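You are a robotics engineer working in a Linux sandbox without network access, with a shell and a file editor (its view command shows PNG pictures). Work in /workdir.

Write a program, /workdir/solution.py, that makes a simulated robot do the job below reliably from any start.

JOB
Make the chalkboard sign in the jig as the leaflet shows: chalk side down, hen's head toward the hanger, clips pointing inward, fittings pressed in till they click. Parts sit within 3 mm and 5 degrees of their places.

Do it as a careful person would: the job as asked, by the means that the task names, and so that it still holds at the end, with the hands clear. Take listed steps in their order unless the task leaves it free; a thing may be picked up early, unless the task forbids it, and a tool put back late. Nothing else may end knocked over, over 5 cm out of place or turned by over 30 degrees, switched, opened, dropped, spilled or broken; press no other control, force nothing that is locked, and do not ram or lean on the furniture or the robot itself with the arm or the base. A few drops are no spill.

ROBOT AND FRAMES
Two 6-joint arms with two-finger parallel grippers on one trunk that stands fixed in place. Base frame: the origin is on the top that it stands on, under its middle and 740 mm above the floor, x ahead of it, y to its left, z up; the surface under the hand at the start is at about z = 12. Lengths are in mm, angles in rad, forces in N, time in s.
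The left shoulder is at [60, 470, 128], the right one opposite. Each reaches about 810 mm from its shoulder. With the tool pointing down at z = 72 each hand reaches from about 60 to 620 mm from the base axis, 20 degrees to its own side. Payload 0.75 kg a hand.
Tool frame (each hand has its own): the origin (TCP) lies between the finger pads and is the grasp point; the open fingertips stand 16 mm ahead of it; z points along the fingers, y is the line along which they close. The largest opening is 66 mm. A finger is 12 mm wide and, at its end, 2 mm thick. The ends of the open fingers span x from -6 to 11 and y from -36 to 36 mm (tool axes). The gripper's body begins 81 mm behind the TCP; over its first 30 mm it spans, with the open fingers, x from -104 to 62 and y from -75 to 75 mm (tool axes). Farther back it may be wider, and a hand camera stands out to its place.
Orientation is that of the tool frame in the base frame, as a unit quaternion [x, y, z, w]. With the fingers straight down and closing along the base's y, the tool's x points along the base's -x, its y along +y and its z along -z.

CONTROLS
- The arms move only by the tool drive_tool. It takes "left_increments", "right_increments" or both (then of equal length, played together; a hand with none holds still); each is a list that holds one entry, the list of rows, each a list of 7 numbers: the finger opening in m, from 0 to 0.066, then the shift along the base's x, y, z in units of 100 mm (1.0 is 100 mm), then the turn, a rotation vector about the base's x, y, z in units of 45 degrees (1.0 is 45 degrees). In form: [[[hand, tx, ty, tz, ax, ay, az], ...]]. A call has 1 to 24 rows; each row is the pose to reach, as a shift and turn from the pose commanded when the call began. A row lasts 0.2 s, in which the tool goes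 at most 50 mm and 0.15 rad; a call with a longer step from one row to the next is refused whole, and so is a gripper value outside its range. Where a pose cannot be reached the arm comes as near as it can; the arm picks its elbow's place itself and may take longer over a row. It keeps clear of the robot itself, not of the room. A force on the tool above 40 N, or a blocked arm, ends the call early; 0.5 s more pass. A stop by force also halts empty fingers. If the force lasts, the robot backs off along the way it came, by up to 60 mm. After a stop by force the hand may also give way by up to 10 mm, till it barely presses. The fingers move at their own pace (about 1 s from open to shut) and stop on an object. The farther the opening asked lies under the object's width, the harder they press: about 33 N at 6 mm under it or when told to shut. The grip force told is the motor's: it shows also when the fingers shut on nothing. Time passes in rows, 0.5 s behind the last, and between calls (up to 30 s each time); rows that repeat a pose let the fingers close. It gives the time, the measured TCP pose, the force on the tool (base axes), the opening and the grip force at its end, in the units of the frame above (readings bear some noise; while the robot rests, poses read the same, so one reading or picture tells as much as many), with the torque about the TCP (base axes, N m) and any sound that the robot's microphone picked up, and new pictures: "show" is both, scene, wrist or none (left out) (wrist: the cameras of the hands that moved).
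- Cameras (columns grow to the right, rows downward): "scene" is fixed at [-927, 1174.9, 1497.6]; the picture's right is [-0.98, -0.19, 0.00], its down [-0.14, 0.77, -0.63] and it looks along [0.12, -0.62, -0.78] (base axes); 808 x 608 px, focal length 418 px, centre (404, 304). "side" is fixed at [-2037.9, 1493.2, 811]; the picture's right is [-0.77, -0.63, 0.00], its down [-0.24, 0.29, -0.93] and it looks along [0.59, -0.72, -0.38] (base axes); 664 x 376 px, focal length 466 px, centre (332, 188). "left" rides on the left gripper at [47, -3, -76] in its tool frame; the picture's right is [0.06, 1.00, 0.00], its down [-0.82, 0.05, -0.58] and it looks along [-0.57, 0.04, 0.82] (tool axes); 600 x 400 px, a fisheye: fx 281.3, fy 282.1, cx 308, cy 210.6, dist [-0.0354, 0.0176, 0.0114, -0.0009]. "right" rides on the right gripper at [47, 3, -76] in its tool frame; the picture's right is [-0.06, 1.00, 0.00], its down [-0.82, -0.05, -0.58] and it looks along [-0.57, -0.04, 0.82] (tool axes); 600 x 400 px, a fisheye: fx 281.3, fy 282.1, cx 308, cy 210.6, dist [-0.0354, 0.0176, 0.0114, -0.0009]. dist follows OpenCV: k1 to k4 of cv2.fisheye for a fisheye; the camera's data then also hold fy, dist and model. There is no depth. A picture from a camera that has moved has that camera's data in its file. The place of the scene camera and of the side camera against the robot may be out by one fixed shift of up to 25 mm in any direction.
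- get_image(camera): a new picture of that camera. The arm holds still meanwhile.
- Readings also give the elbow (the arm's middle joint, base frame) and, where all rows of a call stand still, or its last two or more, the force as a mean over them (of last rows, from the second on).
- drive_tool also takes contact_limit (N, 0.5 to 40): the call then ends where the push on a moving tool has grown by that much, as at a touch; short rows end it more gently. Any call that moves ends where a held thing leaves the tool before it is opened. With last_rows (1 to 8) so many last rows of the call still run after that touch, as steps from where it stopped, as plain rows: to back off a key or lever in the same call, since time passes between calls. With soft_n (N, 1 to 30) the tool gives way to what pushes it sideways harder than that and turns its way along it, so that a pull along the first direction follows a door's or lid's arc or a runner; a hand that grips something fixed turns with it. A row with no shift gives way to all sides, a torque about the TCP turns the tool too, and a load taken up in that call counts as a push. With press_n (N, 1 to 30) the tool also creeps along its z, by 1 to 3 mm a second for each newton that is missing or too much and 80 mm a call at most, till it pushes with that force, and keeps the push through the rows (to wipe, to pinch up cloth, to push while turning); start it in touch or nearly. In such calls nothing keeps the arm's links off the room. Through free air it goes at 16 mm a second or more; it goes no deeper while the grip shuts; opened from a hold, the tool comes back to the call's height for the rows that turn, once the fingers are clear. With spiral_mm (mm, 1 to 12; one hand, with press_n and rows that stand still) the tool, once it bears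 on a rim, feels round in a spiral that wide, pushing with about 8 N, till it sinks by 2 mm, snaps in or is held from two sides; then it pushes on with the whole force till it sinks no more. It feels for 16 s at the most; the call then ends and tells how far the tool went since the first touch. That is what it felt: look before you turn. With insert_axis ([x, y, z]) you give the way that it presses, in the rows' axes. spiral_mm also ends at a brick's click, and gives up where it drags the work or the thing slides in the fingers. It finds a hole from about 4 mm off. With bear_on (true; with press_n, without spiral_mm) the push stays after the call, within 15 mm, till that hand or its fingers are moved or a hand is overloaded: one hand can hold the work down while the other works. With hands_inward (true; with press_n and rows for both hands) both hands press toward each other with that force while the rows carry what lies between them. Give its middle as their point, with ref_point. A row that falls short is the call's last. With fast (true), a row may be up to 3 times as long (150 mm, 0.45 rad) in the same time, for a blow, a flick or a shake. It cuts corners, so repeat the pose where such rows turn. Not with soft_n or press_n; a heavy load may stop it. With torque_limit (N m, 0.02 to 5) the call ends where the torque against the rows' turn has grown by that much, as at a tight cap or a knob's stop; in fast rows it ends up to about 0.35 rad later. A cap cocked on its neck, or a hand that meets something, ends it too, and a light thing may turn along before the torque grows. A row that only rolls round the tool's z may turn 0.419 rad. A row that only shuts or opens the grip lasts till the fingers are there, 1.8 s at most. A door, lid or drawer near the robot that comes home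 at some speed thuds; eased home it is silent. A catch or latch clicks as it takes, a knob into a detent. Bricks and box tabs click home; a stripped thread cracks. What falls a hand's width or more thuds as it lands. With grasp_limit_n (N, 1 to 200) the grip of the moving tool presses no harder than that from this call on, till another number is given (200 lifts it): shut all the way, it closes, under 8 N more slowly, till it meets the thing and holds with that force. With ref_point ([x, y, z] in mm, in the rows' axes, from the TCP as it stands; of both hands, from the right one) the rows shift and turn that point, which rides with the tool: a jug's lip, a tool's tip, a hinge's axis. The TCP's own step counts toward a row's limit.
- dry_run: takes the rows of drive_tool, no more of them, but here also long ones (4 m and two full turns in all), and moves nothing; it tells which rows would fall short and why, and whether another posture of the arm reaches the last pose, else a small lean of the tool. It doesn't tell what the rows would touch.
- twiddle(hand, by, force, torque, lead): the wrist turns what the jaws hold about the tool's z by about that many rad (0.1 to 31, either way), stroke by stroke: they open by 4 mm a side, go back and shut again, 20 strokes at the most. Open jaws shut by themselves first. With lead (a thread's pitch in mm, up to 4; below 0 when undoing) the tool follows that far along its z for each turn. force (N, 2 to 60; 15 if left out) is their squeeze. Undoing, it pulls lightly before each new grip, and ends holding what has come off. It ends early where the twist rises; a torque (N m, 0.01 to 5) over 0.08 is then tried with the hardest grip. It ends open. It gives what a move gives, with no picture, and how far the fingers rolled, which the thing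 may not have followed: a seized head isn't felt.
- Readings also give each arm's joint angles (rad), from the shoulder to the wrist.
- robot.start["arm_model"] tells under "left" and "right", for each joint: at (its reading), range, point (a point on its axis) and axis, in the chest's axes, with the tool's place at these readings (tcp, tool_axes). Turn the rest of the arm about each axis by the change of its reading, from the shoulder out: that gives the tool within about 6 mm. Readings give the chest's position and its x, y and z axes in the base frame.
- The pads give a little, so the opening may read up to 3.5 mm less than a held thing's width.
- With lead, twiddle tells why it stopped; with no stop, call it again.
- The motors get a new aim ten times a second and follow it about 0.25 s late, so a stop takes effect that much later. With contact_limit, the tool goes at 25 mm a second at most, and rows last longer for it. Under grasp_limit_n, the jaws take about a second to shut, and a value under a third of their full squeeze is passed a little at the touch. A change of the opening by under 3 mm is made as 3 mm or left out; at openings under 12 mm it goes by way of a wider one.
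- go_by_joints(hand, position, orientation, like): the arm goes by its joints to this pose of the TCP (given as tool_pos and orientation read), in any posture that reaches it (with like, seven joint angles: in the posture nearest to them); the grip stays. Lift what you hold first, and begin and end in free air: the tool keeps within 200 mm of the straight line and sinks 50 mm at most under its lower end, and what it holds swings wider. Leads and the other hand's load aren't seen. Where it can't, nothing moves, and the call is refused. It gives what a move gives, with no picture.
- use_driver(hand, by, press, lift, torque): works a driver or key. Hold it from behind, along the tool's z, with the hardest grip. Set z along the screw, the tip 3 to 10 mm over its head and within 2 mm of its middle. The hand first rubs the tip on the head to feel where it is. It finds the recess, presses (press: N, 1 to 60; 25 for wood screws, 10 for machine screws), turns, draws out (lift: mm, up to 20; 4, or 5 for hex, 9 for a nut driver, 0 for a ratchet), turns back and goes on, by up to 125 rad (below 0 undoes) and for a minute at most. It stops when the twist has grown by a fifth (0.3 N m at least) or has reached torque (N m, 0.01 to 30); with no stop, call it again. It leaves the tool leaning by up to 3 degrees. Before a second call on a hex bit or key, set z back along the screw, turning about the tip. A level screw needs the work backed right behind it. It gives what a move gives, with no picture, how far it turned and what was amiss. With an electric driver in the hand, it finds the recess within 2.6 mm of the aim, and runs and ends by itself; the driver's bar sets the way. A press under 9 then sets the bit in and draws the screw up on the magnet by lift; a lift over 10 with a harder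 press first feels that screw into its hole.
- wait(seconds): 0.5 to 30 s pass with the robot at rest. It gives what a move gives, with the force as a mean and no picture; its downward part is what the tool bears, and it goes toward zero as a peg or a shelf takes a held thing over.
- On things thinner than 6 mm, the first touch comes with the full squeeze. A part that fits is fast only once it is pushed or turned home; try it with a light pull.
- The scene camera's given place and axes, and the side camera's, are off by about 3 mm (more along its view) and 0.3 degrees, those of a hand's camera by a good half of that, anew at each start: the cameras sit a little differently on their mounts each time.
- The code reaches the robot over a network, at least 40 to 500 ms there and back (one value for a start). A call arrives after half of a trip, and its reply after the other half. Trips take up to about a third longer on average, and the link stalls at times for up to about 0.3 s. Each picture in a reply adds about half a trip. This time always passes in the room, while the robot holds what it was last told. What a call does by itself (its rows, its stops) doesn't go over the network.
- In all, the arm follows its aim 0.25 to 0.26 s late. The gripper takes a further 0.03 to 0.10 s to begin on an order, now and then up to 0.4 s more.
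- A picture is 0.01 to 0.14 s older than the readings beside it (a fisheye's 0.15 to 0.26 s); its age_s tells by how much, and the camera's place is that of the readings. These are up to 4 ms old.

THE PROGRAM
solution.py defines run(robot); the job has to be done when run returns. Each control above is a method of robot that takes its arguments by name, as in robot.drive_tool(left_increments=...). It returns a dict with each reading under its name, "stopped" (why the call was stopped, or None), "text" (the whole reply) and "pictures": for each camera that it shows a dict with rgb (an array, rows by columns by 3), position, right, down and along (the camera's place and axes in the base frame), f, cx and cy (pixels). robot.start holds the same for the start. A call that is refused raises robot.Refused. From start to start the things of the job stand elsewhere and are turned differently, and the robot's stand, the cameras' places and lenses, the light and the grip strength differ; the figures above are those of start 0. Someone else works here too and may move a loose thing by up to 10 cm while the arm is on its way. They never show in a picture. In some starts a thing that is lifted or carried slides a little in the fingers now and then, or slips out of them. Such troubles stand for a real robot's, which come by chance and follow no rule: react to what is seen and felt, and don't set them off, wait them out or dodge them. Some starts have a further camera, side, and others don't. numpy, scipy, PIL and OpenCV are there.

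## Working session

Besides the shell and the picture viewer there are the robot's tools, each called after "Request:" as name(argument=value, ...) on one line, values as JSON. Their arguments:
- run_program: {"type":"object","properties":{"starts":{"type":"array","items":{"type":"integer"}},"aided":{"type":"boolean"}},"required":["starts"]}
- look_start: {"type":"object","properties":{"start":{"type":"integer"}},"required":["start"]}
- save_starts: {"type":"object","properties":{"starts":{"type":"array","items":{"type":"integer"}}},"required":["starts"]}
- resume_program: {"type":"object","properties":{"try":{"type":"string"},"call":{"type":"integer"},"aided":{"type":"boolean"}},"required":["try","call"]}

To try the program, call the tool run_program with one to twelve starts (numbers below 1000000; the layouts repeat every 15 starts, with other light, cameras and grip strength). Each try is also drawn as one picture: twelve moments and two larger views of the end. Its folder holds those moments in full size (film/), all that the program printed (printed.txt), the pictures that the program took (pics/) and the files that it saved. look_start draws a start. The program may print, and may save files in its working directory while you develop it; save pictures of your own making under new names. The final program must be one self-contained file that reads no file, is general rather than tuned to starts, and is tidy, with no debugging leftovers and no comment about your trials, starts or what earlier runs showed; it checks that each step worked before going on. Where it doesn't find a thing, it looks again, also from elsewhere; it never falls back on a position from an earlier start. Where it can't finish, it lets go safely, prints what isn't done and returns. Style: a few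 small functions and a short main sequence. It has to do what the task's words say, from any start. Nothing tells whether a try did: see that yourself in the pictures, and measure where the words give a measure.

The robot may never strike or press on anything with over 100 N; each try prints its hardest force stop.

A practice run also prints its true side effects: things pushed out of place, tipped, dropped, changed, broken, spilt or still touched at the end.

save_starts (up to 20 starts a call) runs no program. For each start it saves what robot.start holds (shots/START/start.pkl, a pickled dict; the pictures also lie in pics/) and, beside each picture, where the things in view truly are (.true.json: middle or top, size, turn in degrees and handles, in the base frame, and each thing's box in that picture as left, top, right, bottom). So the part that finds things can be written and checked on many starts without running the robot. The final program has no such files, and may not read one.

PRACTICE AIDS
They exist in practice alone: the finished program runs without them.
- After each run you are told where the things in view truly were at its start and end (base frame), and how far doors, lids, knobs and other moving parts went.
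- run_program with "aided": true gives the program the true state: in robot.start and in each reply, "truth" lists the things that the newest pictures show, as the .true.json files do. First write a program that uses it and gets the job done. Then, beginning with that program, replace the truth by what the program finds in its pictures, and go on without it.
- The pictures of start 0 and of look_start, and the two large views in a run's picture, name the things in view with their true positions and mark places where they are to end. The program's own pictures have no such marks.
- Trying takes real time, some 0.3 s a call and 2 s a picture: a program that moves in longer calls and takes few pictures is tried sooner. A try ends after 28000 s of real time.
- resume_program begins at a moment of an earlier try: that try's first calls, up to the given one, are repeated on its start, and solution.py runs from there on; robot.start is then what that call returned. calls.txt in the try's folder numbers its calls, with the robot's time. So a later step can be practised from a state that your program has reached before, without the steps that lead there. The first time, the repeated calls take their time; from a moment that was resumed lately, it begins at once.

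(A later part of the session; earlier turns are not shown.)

```bash
cd /workdir && cat src/a_geometry.py src/b_parts.py src/c_room.py src/d_camera.py
```

```text
"""Assembles the framed chalkboard sign in its jig. Lengths are in mm, angles in rad, poses 4 x 4 matrices."""
from contextlib import suppress
from functools import cache, partial
from itertools import chain, islice, product, repeat

import cv2
import numpy as np
from numpy.linalg import inv, norm
from scipy.optimize import least_squares
from scipy.spatial import ConvexHull
from scipy.spatial.transform import Rotation

X, Y, Z = np.eye(3)
DEG = np.pi / 180


class Failure(Exception):
    """The job cannot be finished."""


class Trouble(Failure):
    """A step did not work out, but may when it is tried again."""


# ---------------------------------------------------------------- geometry

def pose(shift=(0, 0, 0), turn=(0, 0, 0)):
    """The pose, or the array of poses, with this position and rotation vector."""
    shift, turn = np.broadcast_arrays(np.asarray(shift, float), np.asarray(turn, float))
    out = np.zeros(shift.shape[:-1] + (4, 4))
    out[..., :3, :3] = Rotation.from_rotvec(turn.reshape(-1, 3).copy()).as_matrix().reshape(shift.shape + (3,))
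    out[..., :3, 3], out[..., 3, 3] = shift, 1
    return out


def spin(axis, angle):
    return pose(turn=np.multiply.outer(angle, axis))


def gap(start, end):
    """The shift and the rotation vector, in the outer axes, that lead from one pose to another."""
    turn = end[..., :3, :3] @ np.swapaxes(start[..., :3, :3], -1, -2)
    turn = Rotation.from_matrix(turn.reshape(-1, 3, 3)).as_rotvec().reshape(turn.shape[:-1])
    return np.concatenate([end[..., :3, 3] - start[..., :3, 3], turn], -1)


def moved(start, step):
    """The inverse of gap."""
    out = pose(turn=step[..., 3:]) @ start
    out[..., :3, 3] = start[..., :3, 3] + step[..., :3]
    return out


def carry(frame, points):
    """Points given in a frame, or in each of an array of frames, in the outer axes."""
    origin = frame[:3, 3] if frame.ndim == 2 else frame[..., None, :3, 3]
    return points @ np.swapaxes(frame[..., :3, :3], -1, -2) + origin


def unit(vectors):
    return vectors / (norm(vectors, axis=-1, keepdims=True) + 1e-12)


def box(xs, ys, zs):
    return np.array(list(product(xs, ys, zs)), float)


def ring(x, y, radius, z, count=12):
    angles = np.arange(count) * 2 * np.pi / count
    return np.c_[x + radius * np.cos(angles), y + radius * np.sin(angles), np.full(count, z)]


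class Shape:
    """A union of convex solids, with points sampled along their edges and round the holes in its top."""

    def __init__(self, solids, step, holes=()):
        self.solids, self.holes, self.planes, rows = solids, np.reshape(holes, (-1, 3)), [], []
        for number, corners in enumerate(solids):
            hull = ConvexHull(corners)
            self.planes.append(np.unique(hull.equations.round(6), axis=0))
            for (face, corner), other in np.ndenumerate(hull.neighbors):
                normals = hull.equations[[face, other], :3]
                if other > face and normals[0] @ normals[1] < 0.9999:
                    a, b = corners[np.delete(hull.simplices[face], corner)]
                    count = max(1, round(norm(b - a) / step))
                    rows += [np.r_[a + (b - a) * (i + 0.5) / count, unit(b - a), normals.ravel(), number]
                             for i in range(count)]
        rows = np.array(rows)
        self.points, self.tangents, self.normals = rows[:, :3], rows[:, 3:6], rows[:, 6:12].reshape(-1, 2, 3)
        self.clouds = [np.vstack([corners, self.points[rows[:, 12] == n]]) for n, corners in enumerate(solids)]
        self.seams = np.any([self.holds(self.points + np.dot(mix, self.normals)) for mix in ((0.3, -0.1), (-0.1, 0.3))], 0)
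        self.middle = (self.points.min(0) + self.points.max(0)) / 2
        self.radius = norm(self.points - self.middle, axis=1).max()

    def hit(self, eye, rays):
        """After how many of its lengths each ray meets the shape."""
        first = np.full(len(rays), np.inf)
        for planes in self.planes:
            slope = rays @ planes[:, :3].T + 1e-12
            reach = -(planes[:, :3] @ eye + planes[:, 3]) / slope
            enter, leave = np.where(slope < 0, reach, 0).max(1), np.where(slope > 0, reach, np.inf).min(1)
            first = np.where(enter < leave, np.minimum(enter, first), first)
        return first

    def edges(self, eye):
        """The edge points that an eye sees, the outward way across each, and which lie on the outline."""
        sight = unit(eye - self.points)
        facing = np.einsum('nij,nj->ni', self.normals, sight)
        border = facing.prod(1) < 0
        crease = (facing.min(1) > 0.25) & (self.normals.prod(1).sum(1) < 0.6)
        chosen = np.flatnonzero(border | crease)
        points, outward = self.points[chosen], unit(self.normals[chosen].sum(1))
        across = unit(np.cross(self.tangents[chosen], sight[chosen]))
        across *= np.where((across * outward).sum(1) < 0, -1, 1)[:, None]
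        outline = border[chosen] & np.isinf(self.hit(eye, points + 0.3 * across - eye))
        seen = outline | (~self.seams[chosen] & (self.hit(eye, points + 0.3 * outward - eye) >= 1))
        holes = np.repeat(self.holes[unit(eye - self.holes)[:, 2] > 0.4], 20, 0)
        rims = np.resize(ring(0, 0, 1, 0, 20), holes.shape)
        return np.r_[points[seen], holes + 3.3 * rims], np.r_[across[seen], -rims], np.r_[outline[seen], np.full(len(rims), True)]

    def holds(self, points):
        return np.any([(points @ p[:, :3].T + p[:, 3]).max(1) < 0 for p in self.planes], 0)


# ---------------------------------------------------------------- the kit and the bench

PLATE_TOP, RAIL_TOP = 12, 34


def jig_blocks():
    def block(x, y, dx, dy, height):
        top = PLATE_TOP + height
        return np.vstack([box((x - dx, x + dx), (y - dy, y + dy), (PLATE_TOP, top - 2.6)),
                          box((x - dx + 2.1, x + dx - 2.1), (y - dy + 2.1, y + dy - 2.1), [top])])
    corner = (111.6, 109.6, 6.3, 19.7, 10.5), (79.7, 141.5, 19.7, 6.3, 10.5), (56.3, 86.2, 9.8, 9.8, 14.2)
    return [block(a * x, b * y, *size) for a, b in product((1, -1), repeat=2) for x, y, *size in corner]


def rail_solids(half):
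    profiles = [(0, 22), (31.7, 22), (31.7, 4), (26, 0), (4, 0), (0, 4)], [(31.7, 17.5), (37.8, 17.5), (37.8, 8.5), (31.7, 4)]
    return [np.array([(end * (half - d), d - 19, z) for d, z in profile for end in (1, -1)]) for profile in profiles]


def rail_holes(*pairs):
    return [(end * x, y, 22) for x, y in pairs for end in (1, -1)]


def pin(x):
    return np.vstack([ring(x, 0, 3, 0), ring(x, 0, 3, -8), ring(x, 0, 1.85, -10)])


def joiner_solids():
    return [solid for end in (1, -1) for solid in (
        np.vstack([box([0], (-5.3, 5.3), (0, 11)), box([18.8 * end], (-8.3, 8.3), (0, 11))]), pin(12 * end))]


def clip_solids():
    tongue = np.vstack([box((-5.5, 5.5), [8], (0, 3)), ring(0, 18.5, 5.5, 0), ring(0, 18.5, 5.5, 3)])
    return [box((-7, 7), (-8, 8), (0, 13)), tongue, pin(0)]


def hanger_solids():
    ends = [solid for end in (1, -1) for solid in (box((14.5 * end, 26.9 * end), (-5.9, 5.9), (0, 11)), pin(21 * end))]
    return ends + [box((-14.5, 14.5), (-4.5, 4.5), (8.4, 11))]


class Kind:
    """What a sort of thing looks like."""

    def __init__(self, name, solids, colours, step=6, holes=()):
        self.name, self.shape, self.colours = name, Shape(solids, step, holes), colours.split()
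        self.colour = self.colours[0]


ANY_COLOUR = ' paper wood warm red brass dark black'
BLOCKS = Kind('jig', jig_blocks(), 'green dark black', 4)
PLATE = Kind('jig plate', [box((-118, 118), (-148, 148), (0, PLATE_TOP))], 'wood warm paper')
TRAY = Kind('tray', [box((-85, 85), (-125, 125), (0, 16))], 'wood warm')
STAND = Kind('stand', [box((-20, 20), (-110, 110), (0, 26))], 'wood warm red brass')
RACK = Kind('rack', [box((-40, 40), (-105, 105), (0, 20)), box((-28, 56), (-90, 90), (20, 148))], 'warm' + ANY_COLOUR)
POST = Kind('post', [box((-25, 25), (-25, 25), (0, 26)), box((-10, 10), (-10, 10), (0, 160))], 'wood' + ANY_COLOUR)
LEAFLET = Kind('leaflet', [np.vstack([box((0, 20), (-210, 210), [0]), box((124, 127), (-210, 210), [265])]),
                           box((3, 193), (-210, 210), (0, 2))], 'paper' + ANY_COLOUR)
NEIGHBOURS = Kind('other work places', [box((-300, 450), (570, 900), (0, 70)), box((80, 450), (560, 900), (0, 270)),
                                        box((-150, 450), (-1100, -710), (0, 60)),
                                        box((180, 450), (-1100, -665), (0, 270))], ANY_COLOUR, 20)
BOARD = Kind('chalkboard', [box((-72, 72), (-102, 102), (-2, 2))], 'plain' + ANY_COLOUR)
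LONG_RAIL = Kind('long rail', rail_solids(134.5), 'red warm black', 4, rail_holes((105.5, -6.8), (52, 1.4)))
SHORT_RAIL = Kind('short rail', rail_solids(104.5), 'red warm black', 4, rail_holes((75.5, -6.8)))
HANGER_RAIL = Kind('hanger rail', rail_solids(104.5), 'red warm black', 4, rail_holes((75.5, -6.8), (21, -5.4)))
RAILS = LONG_RAIL, HANGER_RAIL, SHORT_RAIL
JOINER = Kind('joiner', joiner_solids(), 'wood', 1.5)
CLIP = Kind('clip', clip_solids(), 'dark', 1.5)
HANGER = Kind('hanger', hanger_solids(), 'brass', 1.5)
TRUNK = Kind('trunk', [np.vstack([ring(0, 0, r, 0), ring(0, 0, r, top)]) for r, top in ((48, 90), (33, 900))], 'dark black')
ARM_BASE = Kind('arm base', [np.vstack([ring(0, 0, r, 0), ring(0, 0, r, top)]) for r, top in ((110, 12), (100, 190))], 'dark black')
SEATS = {kind: [pose((x, y, z), turn * DEG * Z) for x, y, turn in seats] for kind, z, seats in (
    (LONG_RAIL, PLATE_TOP, [(-85.7, 0, -90), (85.7, 0, 90)]),
    (HANGER_RAIL, PLATE_TOP, [(0, 115.7, 180)]),
    (SHORT_RAIL, PLATE_TOP, [(0, -115.7, 0)]),
    (JOINER, RAIL_TOP, [(84 * a, 114 * b, -45 * a * b) for a, b in product((1, -1), repeat=2)]),
    (BOARD, RAIL_TOP - 2.5, [(0, 0, 0)]),
    (CLIP, RAIL_TOP, [(84.3 * a, 52 * b, 90 * a) for a, b in product((1, -1), repeat=2)]),
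    (HANGER, RAIL_TOP, [(0, 121.1, 0)]))}
PINS = {JOINER: box((-12, 12), [0], [0]), CLIP: np.zeros((1, 3)), HANGER: box((-21, 21), [0], [0])}


class Thing:
    """Something on the table, with the hand's poses in which it has been gripped or reached for."""

    def __init__(self, kind, place):
        self.kind, self.place, self.fitted, self.tried = kind, place, False, []

    @property
    def middle(self):
        return carry(self.place, self.kind.shape.middle)


# ---------------------------------------------------------------- what is in the way

class Relief:
    """Height maps of the things on the table, grown by several margins."""
    MARGINS = 1, 3, 7, 13, 22
    CORNER, SIZE = np.array([-250, -950]), (1150, 1900)

    def __init__(self, things):
        slabs = []
        for thing in things:
            for cloud in thing.kind.shape.clouds:
                points = carry(thing.place, cloud)
                for top in np.arange(points[:, 2].max(), points[:, 2].min(), -6):
                    cells = points[points[:, 2] > top - 9, :2] - self.CORNER
                    slabs.append((top, cv2.convexHull(np.rint(cells[:, ::-1]).astype(np.int32))))
        self.maps = np.empty((len(self.MARGINS),) + self.SIZE, np.int16)
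        for heights, margin in zip(self.maps, self.MARGINS):
            heights[:] = margin if margin > 3 else 0
            for top, outline in sorted(slabs, key=lambda slab: slab[0]):
                cv2.fillConvexPoly(heights, outline, top + margin)
                cv2.polylines(heights, [outline], True, top + margin, 2 * margin)

    def over(self, points, level):
        """How far the lowest of the points lies over one of the maps."""
        cells = np.clip(np.rint(points[..., :2] - self.CORNER), 0, np.subtract(self.SIZE, 1)).astype(int)
        return (points[..., 2] - self.maps[level][cells[..., 0], cells[..., 1]]).min(-1)


# ---------------------------------------------------------------- pictures

FAR = 5000


class Lens:
    """A fisheye lens."""

    def __init__(self, picture):
        self.focal, self.centre = np.array([picture['f'], picture['fy']]), np.array([picture['cx'], picture['cy']])
        self.angles = np.linspace(0, 2, 2000)
        self.radii = self.angles * np.polyval([*picture['dist'][::-1], 1], self.angles ** 2)
        self.all_rays = self.rays(np.dstack(np.indices(picture['rgb'].shape[:2])[::-1]))

    def project(self, points):
        across = np.hypot(points[..., 0], points[..., 1]) + 1e-9
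        radius = np.interp(np.arctan2(across, points[..., 2]), self.angles, self.radii)
        return points[..., :2] * (radius / across)[..., None] * self.focal + self.centre

    def rays(self, pixels):
        flat = (pixels - self.centre) / self.focal
        angle = np.interp(norm(flat, axis=-1, keepdims=True), self.radii, self.angles)
        return np.concatenate([unit(flat) * np.sin(angle), np.cos(angle)], -1)


def sample(image, pixels):
    """An image's values at a two-dimensional array of pixels."""
    return cv2.remap(image, pixels.astype(np.float32), None, cv2.INTER_LINEAR).astype(np.float32)


def ramp(value, zero, one):
    return np.clip((value - zero) / (one - zero), 0, 1)


def grown(mask, pixels):
    return cv2.dilate(mask.astype(np.uint8), cv2.getStructuringElement(cv2.MORPH_ELLIPSE, (2 * pixels + 1,) * 2)) > 0


def material(name, rgb, grey):
    """How well each pixel suits a material, from 0 to 1; grey is the bare table's colour."""
    red, green, blue = (np.log(rgb + np.float32(5)) - np.log(grey + 5, dtype=np.float32)).transpose(2, 0, 1)
    redness, yellowness = red - green, green - blue
    warm, brass = ramp(redness + yellowness, 0.1, 0.3), ramp(yellowness, 0.36, 0.52)
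    reddish = ramp(redness - yellowness, -0.04, 0.04)
    if name == 'dark':
        around = cv2.resize(cv2.medianBlur(rgb[::4, ::4].copy(), 25), rgb.shape[1::-1])
        ratios = (rgb + np.float32(5)) / (around + np.float32(5))
        return ramp(np.where(material('red', around, grey) > 0.5, ratios[..., 0], ratios[..., 2]), 0.85, 0.6) * (1 - warm)
    if name == 'paper':
        return cv2.morphologyEx(ramp(blue, 0.1, 0.3) * (1 - warm), cv2.MORPH_CLOSE, np.ones((9, 9)))
    if name == 'finger':
        return ramp(rgb.max(2).astype(np.float32), 110, 70)
    return {'green': ramp(redness, -0.1, -0.25), 'black': ramp(np.maximum(red, blue), -0.2, -0.55), 'warm': warm,
            'plain': ramp(redness, 0.25, 0.12), 'scarlet': ramp(redness, 0.55, 0.75),
            'wood': warm * (1 - reddish) * (1 - brass), 'red': ramp(redness, 0.05, 0.13) * reddish, 'brass': brass * (1 - reddish)}[name]


class View:
    """A picture from a hand camera."""

    def __init__(self, arm, picture):
        self.arm, self.lens, self.opening, self.joints = arm, arm.lens, arm.width, arm.joints
        self.camera = arm.tool() @ arm.camera
        self.rgb = cv2.GaussianBlur(picture['rgb'], (0, 0), 0.7)
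        fingers = self.cover(finger_solids(self.opening), arm.tool())
        self.free = ~grown(fingers, 4) & (self.lens.all_rays[..., 2] > 0.52)
        self.colours, self.traces, self.depth = {}, {}, np.full(self.free.shape, FAR, np.uint16)

    def project(self, points):
        return self.lens.project(carry(inv(self.camera), points))

    def onto(self, pixels, height):
        """Where these pixels lie on a level plane."""
        rays = self.lens.rays(pixels) @ self.camera[:3, :3].T
        return self.camera[:3, 3] + rays * (height - self.camera[2, 3]) / np.minimum(rays[..., 2:], -1e-3)

    def cover(self, clouds, place):
        """The pixels covered by convex clouds of points."""
        mask = np.zeros(self.rgb.shape[:2], np.uint8)
        for cloud in clouds:
            pixels = np.rint(16 * self.project(carry(place, cloud))).astype(np.int32)
            cv2.fillConvexPoly(mask, cv2.convexHull(pixels), 1, shift=4)
        return mask > 0

    def colour(self, name):
        if name not in self.colours:
            self.colours[name] = np.uint8(255 * material(name, self.rgb, self.arm.grey))
        return self.colours[name]

    def blobs(self, name, least):
        _, _, stats, middles = cv2.connectedComponentsWithStats(np.uint8((self.colour(name) > 128) & self.free))
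        return middles[1:][stats[1:, cv2.CC_STAT_AREA] >= least]

    def trace(self, thing):
        """The numbers of the pixels that a thing covers, and how far off it is at each."""
        key = thing.kind, thing.place.tobytes()
        if key not in self.traces:
            local, shape = inv(thing.place) @ self.camera, thing.kind.shape
            spots = np.flatnonzero(self.cover(shape.clouds, thing.place) & self.free)
            reach = shape.hit(local[:3, 3], self.lens.all_rays.reshape(-1, 3)[spots] @ local[:3, :3].T)
            self.traces[key] = np.int32(spots), np.uint16(np.minimum(reach, FAR))
        return self.traces[key]

    def expect(self, things, colour=None):
        """Notes how far off the known things are, and gives the pixels where they account for a colour."""
        self.depth[:] = FAR
        alike = np.zeros_like(self.free)
        for thing in things:
            spots, reach = self.trace(thing)
            nearer = reach < self.depth.ravel()[spots]
            alike.put(spots[nearer], colour in thing.kind.colours)
            self.depth.put(spots[nearer], reach[nearer])
        return grown(alike, 2)

    def unhidden(self, points, pixels, slack):
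        return sample(self.depth, pixels) + slack > norm(points - self.camera[:3, 3], axis=-1)

    def signs(self, colour, things):
        """For each pixel: 1 where it shows a colour that no known thing accounts for, -1 where not, 0 if in doubt."""
        signs = (self.colour(colour) / np.float32(127.5) - 1) * self.free
        signs[self.expect(things, colour) & (signs > -0.8)] = 0
        return signs

    def votes(self, points, colour, things):
        pixels = self.project(points)
        return sample(self.signs(colour, things), pixels) * self.unhidden(points, pixels, 6)


def match_edges(kind, place, view, reach, usable):
    """For the edge points of a thing: the point, the edge found near it in the picture, its normal, its weight."""
    points, across, outline = kind.shape.edges((inv(place) @ view.camera)[:3, 3])
    pixels = view.project(carry(place, points))
    normals = unit(view.project(carry(place, points + 0.2 * across)) - pixels)
    steps = np.arange(-reach - 2, reach + 2.01, 0.5)
    lines = pixels[:, None] + normals[:, None] * steps[:, None]
    rgb, colour = sample(view.rgb, lines), sample(view.colour(kind.colour), lines) / 255
    shown = sample(usable.view(np.uint8), lines)[:, 4:-4] > 0
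    contrast = norm(rgb[:, 4:-2] - rgb[:, 2:-4], axis=2)
    before, peak, after = contrast[:, :-2], contrast[:, 1:-1], contrast[:, 2:]
    suits = colour[:, :-8] * np.where(outline[:, None], 1 - 0.6 * colour[:, 8:], 0.5 * colour[:, 8:])
    merit = peak / (peak + 12) * (peak > 5) * (peak >= before) * (peak >= after) * suits * shown
    best = np.arange(len(points)), (merit * np.exp(-0.5 * (steps[4:-4] / reach) ** 2)).argmax(1)
    offset = steps[4:-4][best[1]] + 0.25 * (before - after)[best] / np.minimum((before + after - 2 * peak)[best], -1e-3)
    found = pixels + normals * np.clip(offset, -reach, reach)[:, None]
    keep = shown[:, len(steps) // 2 - 4] & np.ravel(view.unhidden(carry(place, points), pixels[None], 3))
    return points[keep], found[keep], normals[keep], merit[best][keep]


def fit(kind, guess, views, spread, reaches=(6, 4, 2.5, 1.5), usable=None):
    """Draws a guessed pose onto the edges in the views. Gives the pose, the share of edges met and its information."""
    place, prior = guess, np.diag(1 / np.square(spread))
    nudges = np.vstack([np.zeros(6), 1e-4 * np.eye(6)])
    for reach in reaches:
        matches = [match_edges(kind, place, view, reach, usable(view) if usable else view.free) for view in views]
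        merit = np.concatenate([match[3] for match in matches])
        for _ in range(4):
            near = moved(place, nudges)
            errors = np.hstack([((view.project(carry(near, points)) - found) * normals).sum(-1)
                                for view, (points, found, normals, _) in zip(views, matches)])
            slopes = (errors[1:] - errors[0]) / 1e-4
            weighted = slopes * merit / (1 + (4 * errors[0] / reach) ** 2)
            information = weighted @ slopes.T
            place = moved(place, -np.linalg.solve(information + prior, weighted @ errors[0] + prior @ gap(guess, place)))
    return place, np.sum((merit > 0.08) * np.exp(-errors[0] ** 2)) / (len(merit) + 10), information


def best_fit(kind, guesses, *settings):
    return max((fit(kind, guess, *settings)[:2] for guess in guesses), key=lambda result: result[1])
```

Request:
run_program(starts=[26,27,28,29,35,37])

```text
start 26: the program ran to its end; ended at 2034 s after 727 calls; force stops 0; side effects: none; picture: runs/033_start26/film.png
truly, at the start (base frame, mm): long rail middle [280.0, 399.0, 11.0], turned -110.0 degrees; short rail middle [108.0, 241.0, 11.0], turned 95.0 degrees; long rail middle [393.0, 339.0, 11.0], turned -89.0 degrees; hanger rail middle [560.0, 317.0, 11.0], turned -128.0 degrees; hen chalkboard middle [475.0, -285.0, 78.0], turned -90.0 degrees; bow tie joiner middle [165.0, -276.0, 11.0], turned 85.0 degrees; bow tie joiner middle [304.0, -445.0, 11.0], turned 154.0 degrees; bow tie joiner middle [205.0, -27.0, 11.0], turned -113.0 degrees; bow tie joiner middle [479.0, -462.0, 11.0], turned -12.0 degrees; retaining clip middle [445.0, -160.0, 7.0], turned -19.0 degrees; retaining clip middle [439.0, -201.0, 7.0], turned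 54.0 degrees; retaining clip middle [446.0, -404.0, 7.0], turned -65.0 degrees; retaining clip middle [133.0, -337.0, 7.0], turned 148.0 degrees; picture hanger middle [376.0, -285.0, 17.0], turned -90.0 degrees; leaflet middle [609.0, -67.0, 133.0], turned -89.0 degrees; orange pumpkin slat middle [305.0, -513.0, 78.0], turned 0.0 degrees
truly, at the end (base frame, mm): long rail middle [264.0, 31.0, 23.0], turned -90.0 degrees; short rail middle [349.0, -86.0, 23.0], turned 0.0 degrees; long rail middle [436.0, 29.0, 23.0], turned 90.0 degrees; hanger rail middle [350.0, 146.0, 23.0], turned 180.0 degrees; hen chalkboard middle [350.0, 31.0, 32.0], turned -90.0 degrees; bow tie joiner middle [266.0, -83.0, 35.0], turned -91.0 degrees; bow tie joiner middle [433.0, -84.0, 35.0], turned 179.0 degrees; bow tie joiner middle [266.0, 144.0, 35.0], turned -1.0 degrees; bow tie joiner middle [434.0, 143.0, 35.0], turned -89.0 degrees; retaining clip middle [426.0, -23.0, 36.0], turned 90.0 degrees; retaining clip middle [426.0, 81.0, 36.0], turned 90.0 degrees; retaining clip middle [274.0, -21.0, 36.0], turned -90.0 degrees; retaining clip middle [274.0, 83.0, 36.0], turned -90.0 degrees; picture hanger middle [350.0, 151.0, 35.0], turned 180.0 degrees; orange pumpkin slat middle [305.0, -513.0, 78.0], turned 0.0 degrees; cream pumpkin slat middle [305.0, -554.0, 78.0], turned 0.0 degrees
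clip: the fingers did not shut on the clip as they should

start 27: the program ran to its end; ended at 2277 s after 808 calls; force stops 0; side effects: none; picture: runs/033_start27/film.png
truly, at the start (base frame, mm): long rail middle [117.0, 232.0, 11.0], turned -92.0 degrees; short rail middle [214.0, 306.0, 11.0], turned -84.0 degrees; long rail middle [385.0, 358.0, 11.0], turned -91.0 degrees; hanger rail middle [601.0, 358.0, 11.0], turned -142.0 degrees; hen chalkboard middle [475.0, -285.0, 78.0], turned -90.0 degrees; bow tie joiner middle [270.0, -444.0, 11.0], turned -130.0 degrees; bow tie joiner middle [424.0, -344.0, 11.0], turned 30.0 degrees; bow tie joiner middle [393.0, -503.0, 11.0], turned 107.0 degrees; bow tie joiner middle [342.0, -142.0, 15.0], turned -144.0 degrees; retaining clip middle [140.0, 46.0, 7.0], turned -126.0 degrees; retaining clip middle [523.0, -11.0, 7.0], turned -53.0 degrees; retaining clip middle [422.0, -267.0, 7.0], turned -88.0 degrees; retaining clip middle [560.0, -252.0, 7.0], turned 180.0 degrees; picture hanger middle [72.0, -225.0, 11.0], turned 110.0 degrees; leaflet middle [634.0, 30.0, 133.0], turned -90.0 degrees; orange pumpkin slat middle [305.0, -513.0, 78.0], turned 0.0 degrees
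truly, at the end (base frame, mm): long rail middle [264.0, 30.0, 23.0], turned -90.0 degrees; short rail middle [350.0, -86.0, 23.0], turned 0.0 degrees; long rail middle [436.0, 29.0, 23.0], turned 90.0 degrees; hanger rail middle [349.0, 146.0, 23.0], turned 180.0 degrees; hen chalkboard middle [349.0, 30.0, 32.0], turned -90.0 degrees; bow tie joiner middle [434.0, 143.0, 35.0], turned -90.0 degrees; bow tie joiner middle [266.0, -84.0, 35.0], turned 88.0 degrees; bow tie joiner middle [265.0, 144.0, 35.0], turned 0.0 degrees; bow tie joiner middle [434.0, -84.0, 35.0], turned -180.0 degrees; retaining clip middle [273.0, 83.0, 36.0], turned -83.0 degrees; retaining clip middle [426.0, 82.0, 36.0], turned 89.0 degrees; retaining clip middle [274.0, -22.0, 36.0], turned -91.0 degrees; retaining clip middle [426.0, -22.0, 36.0], turned 90.0 degrees; picture hanger middle [349.0, 151.0, 35.0], turned 180.0 degrees; orange pumpkin slat middle [305.0, -513.0, 78.0], turned 0.0 degrees; cream pumpkin slat middle [305.0, -554.0, 78.0], turned 0.0 degrees
long rail: the long rail is not where it was

start 28: the program ran to its end; ended at 2145 s after 797 calls; force stops 0; side effects: none; picture: runs/033_start28/film.png
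truly, at the start (base frame, mm): long rail middle [261.0, 348.0, 11.0], turned -82.0 degrees; short rail middle [140.0, 257.0, 11.0], turned 115.0 degrees; long rail middle [392.0, 404.0, 11.0], turned -103.0 degrees; hanger rail middle [537.0, 423.0, 11.0], turned 95.0 degrees; hen chalkboard middle [475.0, -285.0, 78.0], turned -90.0 degrees; bow tie joiner middle [203.0, -184.0, 9.0], turned -111.0 degrees; bow tie joiner middle [408.0, -481.0, 11.0], turned -91.0 degrees; bow tie joiner middle [171.0, -35.0, 11.0], turned 34.0 degrees; bow tie joiner middle [434.0, -228.0, 11.0], turned -170.0 degrees; retaining clip middle [456.0, -140.0, 7.0], turned 63.0 degrees; retaining clip middle [51.0, -99.0, 7.0], turned -118.0 degrees; retaining clip middle [86.0, -147.0, 7.0], turned 141.0 degrees; retaining clip middle [212.0, -143.0, 7.0], turned -166.0 degrees; leaflet middle [621.0, 62.0, 133.0], turned -93.0 degrees; orange pumpkin slat middle [305.0, -513.0, 78.0], turned 0.0 degrees; cream pumpkin slat middle [305.0, -554.0, 78.0], turned 0.0 degrees
truly, at the end (base frame, mm): long rail middle [264.0, 31.0, 23.0], turned -90.0 degrees; short rail middle [350.0, -86.0, 23.0], turned 0.0 degrees; long rail middle [436.0, 29.0, 23.0], turned 90.0 degrees; hanger rail middle [349.0, 146.0, 23.0], turned 180.0 degrees; hen chalkboard middle [349.0, 31.0, 32.0], turned -90.0 degrees; bow tie joiner middle [434.0, 143.0, 35.0], turned 90.0 degrees; bow tie joiner middle [434.0, -84.0, 35.0], turned 0.0 degrees; bow tie joiner middle [265.0, 144.0, 35.0], turned -1.0 degrees; bow tie joiner middle [265.0, -83.0, 35.0], turned -91.0 degrees; retaining clip middle [426.0, -22.0, 36.0], turned 90.0 degrees; retaining clip middle [426.0, 81.0, 36.0], turned 90.0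 degrees; retaining clip middle [274.0, -21.0, 36.0], turned -90.0 degrees; picture hanger middle [349.0, 151.0, 35.0], turned -180.0 degrees; orange pumpkin slat middle [305.0, -513.0, 78.0], turned 0.0 degrees; cream pumpkin slat middle [305.0, -554.0, 78.0], turned 0.0 degrees; orange pumpkin slat middle [305.0, -595.0, 78.0], turned 0.0 degrees
long rail: the left arm was stopped (stopped in row 7 (left hand): the held thing left the tool; the commanded pose is now the measured one)
chalkboard: something is in the way of the left hand
chalkboard: something is in the way of the left hand
clip: something is in the way of the right hand

start 29: the program ran to its end; ended at 2263 s after 804 calls; force stops 0; side effects: none; picture: runs/033_start29/film.png
truly, at the start (base frame, mm): long rail middle [201.0, 364.0, 11.0], turned -90.0 degrees; short rail middle [74.0, 216.0, 11.0], turned 67.0 degrees; long rail middle [308.0, 370.0, 11.0], turned 80.0 degrees; hanger rail middle [490.0, 381.0, 11.0], turned 133.0 degrees; hen chalkboard middle [425.0, -285.0, 78.0], turned -90.0 degrees; bow tie joiner middle [601.0, -255.0, 11.0], turned 14.0 degrees; bow tie joiner middle [156.0, 61.0, 11.0], turned -135.0 degrees; bow tie joiner middle [373.0, -382.0, 9.0], turned 152.0 degrees; bow tie joiner middle [50.0, -231.0, 11.0], turned -91.0 degrees; retaining clip middle [482.0, -233.0, 7.0], turned 6.0 degrees; retaining clip middle [431.0, -159.0, 7.0], turned -125.0 degrees; retaining clip middle [73.0, -300.0, 7.0], turned 92.0 degrees; retaining clip middle [457.0, -74.0, 7.0], turned -4.0 degrees; picture hanger middle [9.0, -99.0, 11.0], turned 1.0 degrees; leaflet middle [584.0, 30.0, 133.0], turned -90.0 degrees
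truly, at the end (base frame, mm): long rail middle [214.0, 29.0, 23.0], turned -90.0 degrees; short rail middle [299.0, -87.0, 23.0], turned 0.0 degrees; long rail middle [386.0, 29.0, 23.0], turned 90.0 degrees; hanger rail middle [299.0, 146.0, 23.0], turned 180.0 degrees; hen chalkboard middle [300.0, 30.0, 32.0], turned -90.0 degrees; bow tie joiner middle [216.0, -85.0, 35.0], turned 89.0 degrees; bow tie joiner middle [215.0, 144.0, 35.0], turned 1.0 degrees; bow tie joiner middle [384.0, 143.0, 35.0], turned -89.0 degrees; bow tie joiner middle [383.0, -85.0, 35.0], turned -1.0 degrees; retaining clip middle [376.0, -23.0, 36.0], turned 90.0 degrees; retaining clip middle [376.0, 81.0, 36.0], turned 90.0 degrees; retaining clip middle [224.0, 81.0, 36.0], turned -90.0 degrees; retaining clip middle [224.0, -23.0, 36.0], turned -90.0 degrees; picture hanger middle [299.0, 151.0, 35.0], turned 0.0 degrees; orange pumpkin slat middle [255.0, -509.0, 78.0], turned 0.0 degrees; cream pumpkin slat middle [255.0, -554.0, 78.0], turned 0.0 degrees
hanger rail: the hanger rail is not where it was
short rail: something is in the way of the left hand
joiner: something is in the way of the right hand
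clip: the clip is not where it was

start 35: the program ran to its end; ended at 2173 s after 745 calls; force stops 0; side effects: none; picture: runs/033_start35/film.png
truly, at the start (base frame, mm): long rail middle [127.0, 269.0, 11.0], turned -137.0 degrees; short rail middle [306.0, 310.0, 11.0], turned -91.0 degrees; long rail middle [387.0, 356.0, 11.0], turned -95.0 degrees; hanger rail middle [509.0, 378.0, 11.0], turned -81.0 degrees; hen chalkboard middle [475.0, -285.0, 78.0], turned -90.0 degrees; bow tie joiner middle [502.0, 8.0, 9.0], turned -110.0 degrees; bow tie joiner middle [205.0, 62.0, 11.0], turned 154.0 degrees; bow tie joiner middle [552.0, -240.0, 11.0], turned 39.0 degrees; bow tie joiner middle [116.0, 10.0, 11.0], turned 73.0 degrees; retaining clip middle [410.0, -461.0, 7.0], turned 97.0 degrees; retaining clip middle [444.0, -221.0, 8.0], turned -21.0 degrees; picture hanger middle [209.0, -425.0, 11.0], turned -12.0 degrees; threaded post middle [425.0, -650.0, 83.0], turned -90.0 degrees; orange pumpkin slat middle [305.0, -595.0, 78.0], turned 0.0 degrees; cream pumpkin slat middle [305.0, -636.0, 78.0], turned 0.0 degrees; cream pumpkin slat middle [305.0, -554.0, 78.0], turned 0.0 degrees
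truly, at the end (base frame, mm): long rail middle [264.0, 31.0, 23.0], turned -90.0 degrees; short rail middle [349.0, -86.0, 23.0], turned 0.0 degrees; long rail middle [436.0, 29.0, 23.0], turned 90.0 degrees; hanger rail middle [349.0, 146.0, 23.0], turned 180.0 degrees; hen chalkboard middle [349.0, 30.0, 32.0], turned -90.0 degrees; bow tie joiner middle [433.0, 143.0, 35.0], turned -90.0 degrees; bow tie joiner middle [266.0, -83.0, 35.0], turned -90.0 degrees; bow tie joiner middle [433.0, -84.0, 35.0], turned -2.0 degrees; bow tie joiner middle [265.0, 144.0, 35.0], turned 179.0 degrees; retaining clip middle [274.0, 83.0, 36.0], turned -90.0 degrees; retaining clip middle [274.0, -21.0, 36.0], turned -90.0 degrees; retaining clip middle [426.0, -23.0, 36.0], turned 90.0 degrees; retaining clip middle [426.0, 81.0, 36.0], turned 90.0 degrees; picture hanger middle [349.0, 151.0, 35.0], turned 180.0 degrees; orange pumpkin slat middle [305.0, -513.0, 78.0], turned 0.0 degrees; cream pumpkin slat middle [305.0, -554.0, 78.0], turned 0.0 degrees
hanger: the fingers do not get round the hanger
hanger: the fingers do not get round the hanger
hanger: the fingers do not get round the hanger
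hanger: the fingers do not get round the hanger

start 37: the program ran to its end; ended at 2097 s after 709 calls; force stops 0; side effects: none; picture: runs/033_start37/film.png
truly, at the start (base frame, mm): long rail middle [120.0, 34.0, 11.0], turned -88.0 degrees; short rail middle [247.0, 318.0, 11.0], turned 80.0 degrees; long rail middle [345.0, 372.0, 11.0], turned -85.0 degrees; hanger rail middle [456.0, 381.0, 11.0], turned -64.0 degrees; hen chalkboard middle [475.0, -285.0, 78.0], turned -90.0 degrees; bow tie joiner middle [200.0, -165.0, 9.0], turned -158.0 degrees; bow tie joiner middle [59.0, -231.0, 11.0], turned -10.0 degrees; bow tie joiner middle [564.0, -221.0, 11.0], turned -175.0 degrees; bow tie joiner middle [201.0, -422.0, 11.0], turned 6.0 degrees; retaining clip middle [189.0, -38.0, 7.0], turned -115.0 degrees; retaining clip middle [537.0, -449.0, 7.0], turned -155.0 degrees; retaining clip middle [216.0, -452.0, 7.0], turned 35.0 degrees; retaining clip middle [526.0, -109.0, 7.0], turned -69.0 degrees; picture hanger middle [424.0, -202.0, 11.0], turned 128.0 degrees; leaflet middle [634.0, 30.0, 133.0], turned -90.0 degrees; orange pumpkin slat middle [305.0, -513.0, 78.0], turned 0.0 degrees
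truly, at the end (base frame, mm): long rail middle [264.0, 31.0, 23.0], turned -90.0 degrees; short rail middle [349.0, -86.0, 23.0], turned 0.0 degrees; long rail middle [436.0, 29.0, 23.0], turned 90.0 degrees; hanger rail middle [349.0, 146.0, 23.0], turned 180.0 degrees; hen chalkboard middle [350.0, 31.0, 32.0], turned -90.0 degrees; bow tie joiner middle [265.0, 144.0, 35.0], turned 1.0 degrees; bow tie joiner middle [434.0, -84.0, 35.0], turned -1.0 degrees; bow tie joiner middle [266.0, -83.0, 35.0], turned 88.0 degrees; bow tie joiner middle [433.0, 143.0, 35.0], turned -91.0 degrees; retaining clip middle [426.0, -23.0, 36.0], turned 90.0 degrees; retaining clip middle [426.0, 81.0, 36.0], turned 90.0 degrees; retaining clip middle [274.0, 83.0, 36.0], turned -90.0 degrees; retaining clip middle [274.0, -21.0, 36.0], turned -90.0 degrees; picture hanger middle [349.0, 151.0, 35.0], turned 0.0 degrees; orange pumpkin slat middle [305.0, -513.0, 78.0], turned 0.0 degrees; cream pumpkin slat middle [305.0, -554.0, 78.0], turned 0.0 degrees
```

```bash
cd /workdir && python3 dev/sum.py '033*' 2>&1 | cut -c1-220 | head -120
```

```text
033_start26 
 long rail@92: e82 L38[0>0] t71 e64(0.7,-0.3) e78 L38[10>10] t76 e62(0.7,-1.3)
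 hanger rail@151: e75 L38[1>0] t71 e71(0.9,-0.4)
 short rail@182: e63 R38[35>35] t41 h59{0.3,1.5,-0} e73(1.1,-0.6)
 joiner@214: e77 R13[20>20]S t79 e75 L38[50>40]S t73 e78 L38[45>45] t78 + SNAP@279; e85 R38[0>0] t83 miss miss + SNAP@315; e83 R38[10>10]S t77 e85 L38[10>10] t79 miss + SNAP@372; e86 L38[0>0] t80 + squared + SNAP@405;
 chalkboard@414: e68 R4[70>74] t62 e82 e85(1.8,-0.7)
 clip@448: e55 R3[0>0]S t31 e68 R16[50>40] t58 + SNAP@484; e66 R23[20>20]S t71 e76 L16[50>40] t55 + SNAP@531; e59 R23[0>0]S t67 e67 L16[50>40] t24 !!570:the fingers did not shut on the clip as th; e64 L16[55>35] t51 + SN
 hanger@652: e58 R54[40>40] t55 h30{3.0,0.1,-0} h45{3.5,-0.2,-0} e55 R54[0>0]S t56 e55 L54[0>0] t51 + SNAP@722;
033_start27 
 long rail@90: e79 L38[0>0] t19 !!92:the long rail is not where it was;
 short rail@100: e07
 long rail@117: e75 L38[0>0] t79 e68(0.8,-0.8) e74 L38[15>15] t83 e62(0.7,-0.5)
 short rail@178: e78
 hanger rail@184: e83 L38[5>5] t80 e62(0.9,-0.2)
 short rail@214: e76 L38[0>0]S t67 e78 R38[0>0] t64 h71{-1.7,-0.1,1} e69(1.1,-0.4)
 joiner@271: e79 R38[25>25] t81 + SNAP@287; e75 R13[30>30] t74 + p24 SNAP@328; e77 R13[13>5] t69 + SNAP@348; e77 R13[15>15]S t82 e81 L38[0>0] t79 + SNAP@392;
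 chalkboard@400: e63 R4[70>74] t56 e79 e90(1.1,-0.5)
 clip@434: e59 R16[5>5]S t53 e67 R16[50>40] t53 + SNAP@475; e69 R16[50>40] t49 h37{-1.9,0.1,0} h33{-2.1,0.0,-0} e69 L16[5>5]S t74 e64 L16[52>45] t58 h39{-2.0,0.1,-0} + h39{-2.0,0.1,-0} + h38{-1.9,0.1,-0} + h38{-1.9,0.1,-
 hanger@734: e59 R54[35>40] t41 miss miss miss miss miss + p24 SNAP@805;
033_start28 
 long rail@90: e73 L38[0>0] t73 e63(0.7,-0.5) e71 L38[10>10] t64 <131:stopped in row 7 (left hand): the held thing left the t> !!131:the left arm was stopped (stopped in row 7; e77 L38[15>15] t68 e60(0.9,-0.0)
 short rail@171: e70
 hanger rail@178: e72 L38[1>0] t66 e62(0.5,0.4)
 short rail@212: e67 L38[35>35] t67 e68(1.4,0.3)
 joiner@246: e74 R38[25>25]S t63 e74 L38[45>45] t75 + SNAP@282; e82 L38[0>0] t82 + p24 SNAP@318; e83 R38[25>25] t81 + SNAP@341; e72 R38[20>20] t72 miss miss miss miss miss + SNAP@408;
 chalkboard@416: e71 R4[70>74] t56 e89 e92(3.8,4.3) e78(3.6,5.0) !!474:something is in the way of the left hand; e86(3.6,4.2) !!485:something is in the way of the left hand; e90(3.4,4.4) e86(1.3,0.6)
 clip@513: e63 R3[0>0]S t38 e70 R16[45>45] t57 + SNAP@552; e65 R16[55>35] t48 !!575:something is in the way of the right hand; + SNAP@585; e63 R16[20>20]S t49 e55 L16[50>40] t31 + SNAP@634; e59 R16[5>5]S t64 e72 L16[50>4
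 hanger@753: e46 R12[0>0]S t54 e61 L54[0>0] t50 + SNAP@792;
033_start29 
 long rail@93: e77 L38[0>0] t74 e66(0.9,0.5) e69 L38[5>5] t76 e59(0.9,-0.5)
 hanger rail@160: e64 L38[1>0] t01 !!164:the hanger rail is not where it was;
 short rail@172: e10
 hanger rail@188: e67 L38[0>0] t52 h76{0.4,2.8,0} e66(1.0,-0.6)
 short rail@223: e61 L38[25>25] t63 !!238:something is in the way of the left hand; e64(1.2,0.3)
 joiner@268: e83 R13[15>15] t78 + SNAP@288; e76 R11[20>20]S t80 e74 R38[45>45] t70 !!339:something is in the way of the right hand; + p24 SNAP@366; e83 R38[0>0] t79 miss + SNAP@400; e82 L38[0>0] t81 + SNAP@428;
 chalkboard@437: e57 R4[50>77] t49 e75 <464:right hand out of reach, approached as far as the arm c> e90(1.1,0.5)
 clip@477: e55 R3[15>15]S t37 e61 R16[45>45] t55 miss + SNAP@531; e53 R3[5>5]S t11 !!542:the clip is not where it was; e53 R3[6>10]S t18 e65 R16[50>40] t63 + SNAP@590; e53 R16[15>15]S t69 e52 L16[49>45] t43 h46{-3.1,-0.0
 hanger@735: e50 R54[33>30] t41 miss miss miss + p24 SNAP@801;
033_start35 
 long rail@91: e74 L38[1>nan] t71 e61(1.4,-0.7) e79 L38[15>15] t78 e58(0.7,-0.7)
 short rail@155: e78
 hanger rail@161: e81 L38[0>nan] t79 e63(2.0,0.5)
 short rail@195: e80 L38[35>35] t66 e69(2.4,-1.7)
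 joiner@233: e85 R13[20>20]kS t83 e84 R38[0>nan] t83 drawn drawn + SNAP@300; e83 R13[5>5] t75 + squared + SNAP@332; e70 L38[25>25]S t65 e74 L38[45>45] t80 drawn + SNAP@390; e83 L38[5>5] t81 miss miss + SNAP@428;
 chalkboard@439: e61 R4[70>74] t56 e79 e88(2.1,-0.1)
 clip@475: e57 R16[29>45] t51 miss miss + SNAP@514; e74 R16[50>40] t47 + SNAP@541; e71 R16[5>5]S t68 e70 L16[40>50] t53 + SNAP@591; e76 R23[0>0]S t71 e66 L16[50>40] t45 + SNAP@638;
 hanger@646: e58 R54[35>35] t47 <653:right hand out of reach, approached as far as the arm c> <654:right hand out of reach, approached as far as the arm c> !!654:the fingers do not get round the hanger; e56 R54[35>35] t3
033_start37 
 long rail@91: e77 L38[15>15] t82 e68(0.4,-0.7) e87 L38[10>10] t78 e61(2.4,-0.5)
 hanger rail@154: e78 L38[0>0] t83 e74(3.9,24.5) L38[2>5] t76 e71(0.9,-0.4)
 short rail@212: e71 L38[40>40] t65 e66(1.4,-1.3)
 joiner@243: e75 R38[35>55]S t77 e67 L38[45>45] t76 + squared + SNAP@293; e70 R38[20>20]kS t74 e80 R38[0>0] t71 + SNAP@345; e71 R38[1>5] t61 + SNAP@369; e75 L38[35>55] t70 + SNAP@394;
 chalkboard@403: e66 R4[70>74] t60 e83 e89(1.5,-0.0)
 clip@438: e54 R16[45>45] t36 h38{-3.3,0.2,-0} h24{-2.5,0.0,-0} e60 R16[6>0]S t49 e65 R16[45>45] t54 + SNAP@505; e69 R16[35>35]S t61 e51 L16[50>40] t45 + SNAP@559; e64 R3[10>10]kS t56 e64 L16[50>40] t44 + SNAP@607; e60 R
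 hanger@665: e54 R54[10>10]S t56 e58 L54[0>0] t54 + SNAP@704;
```

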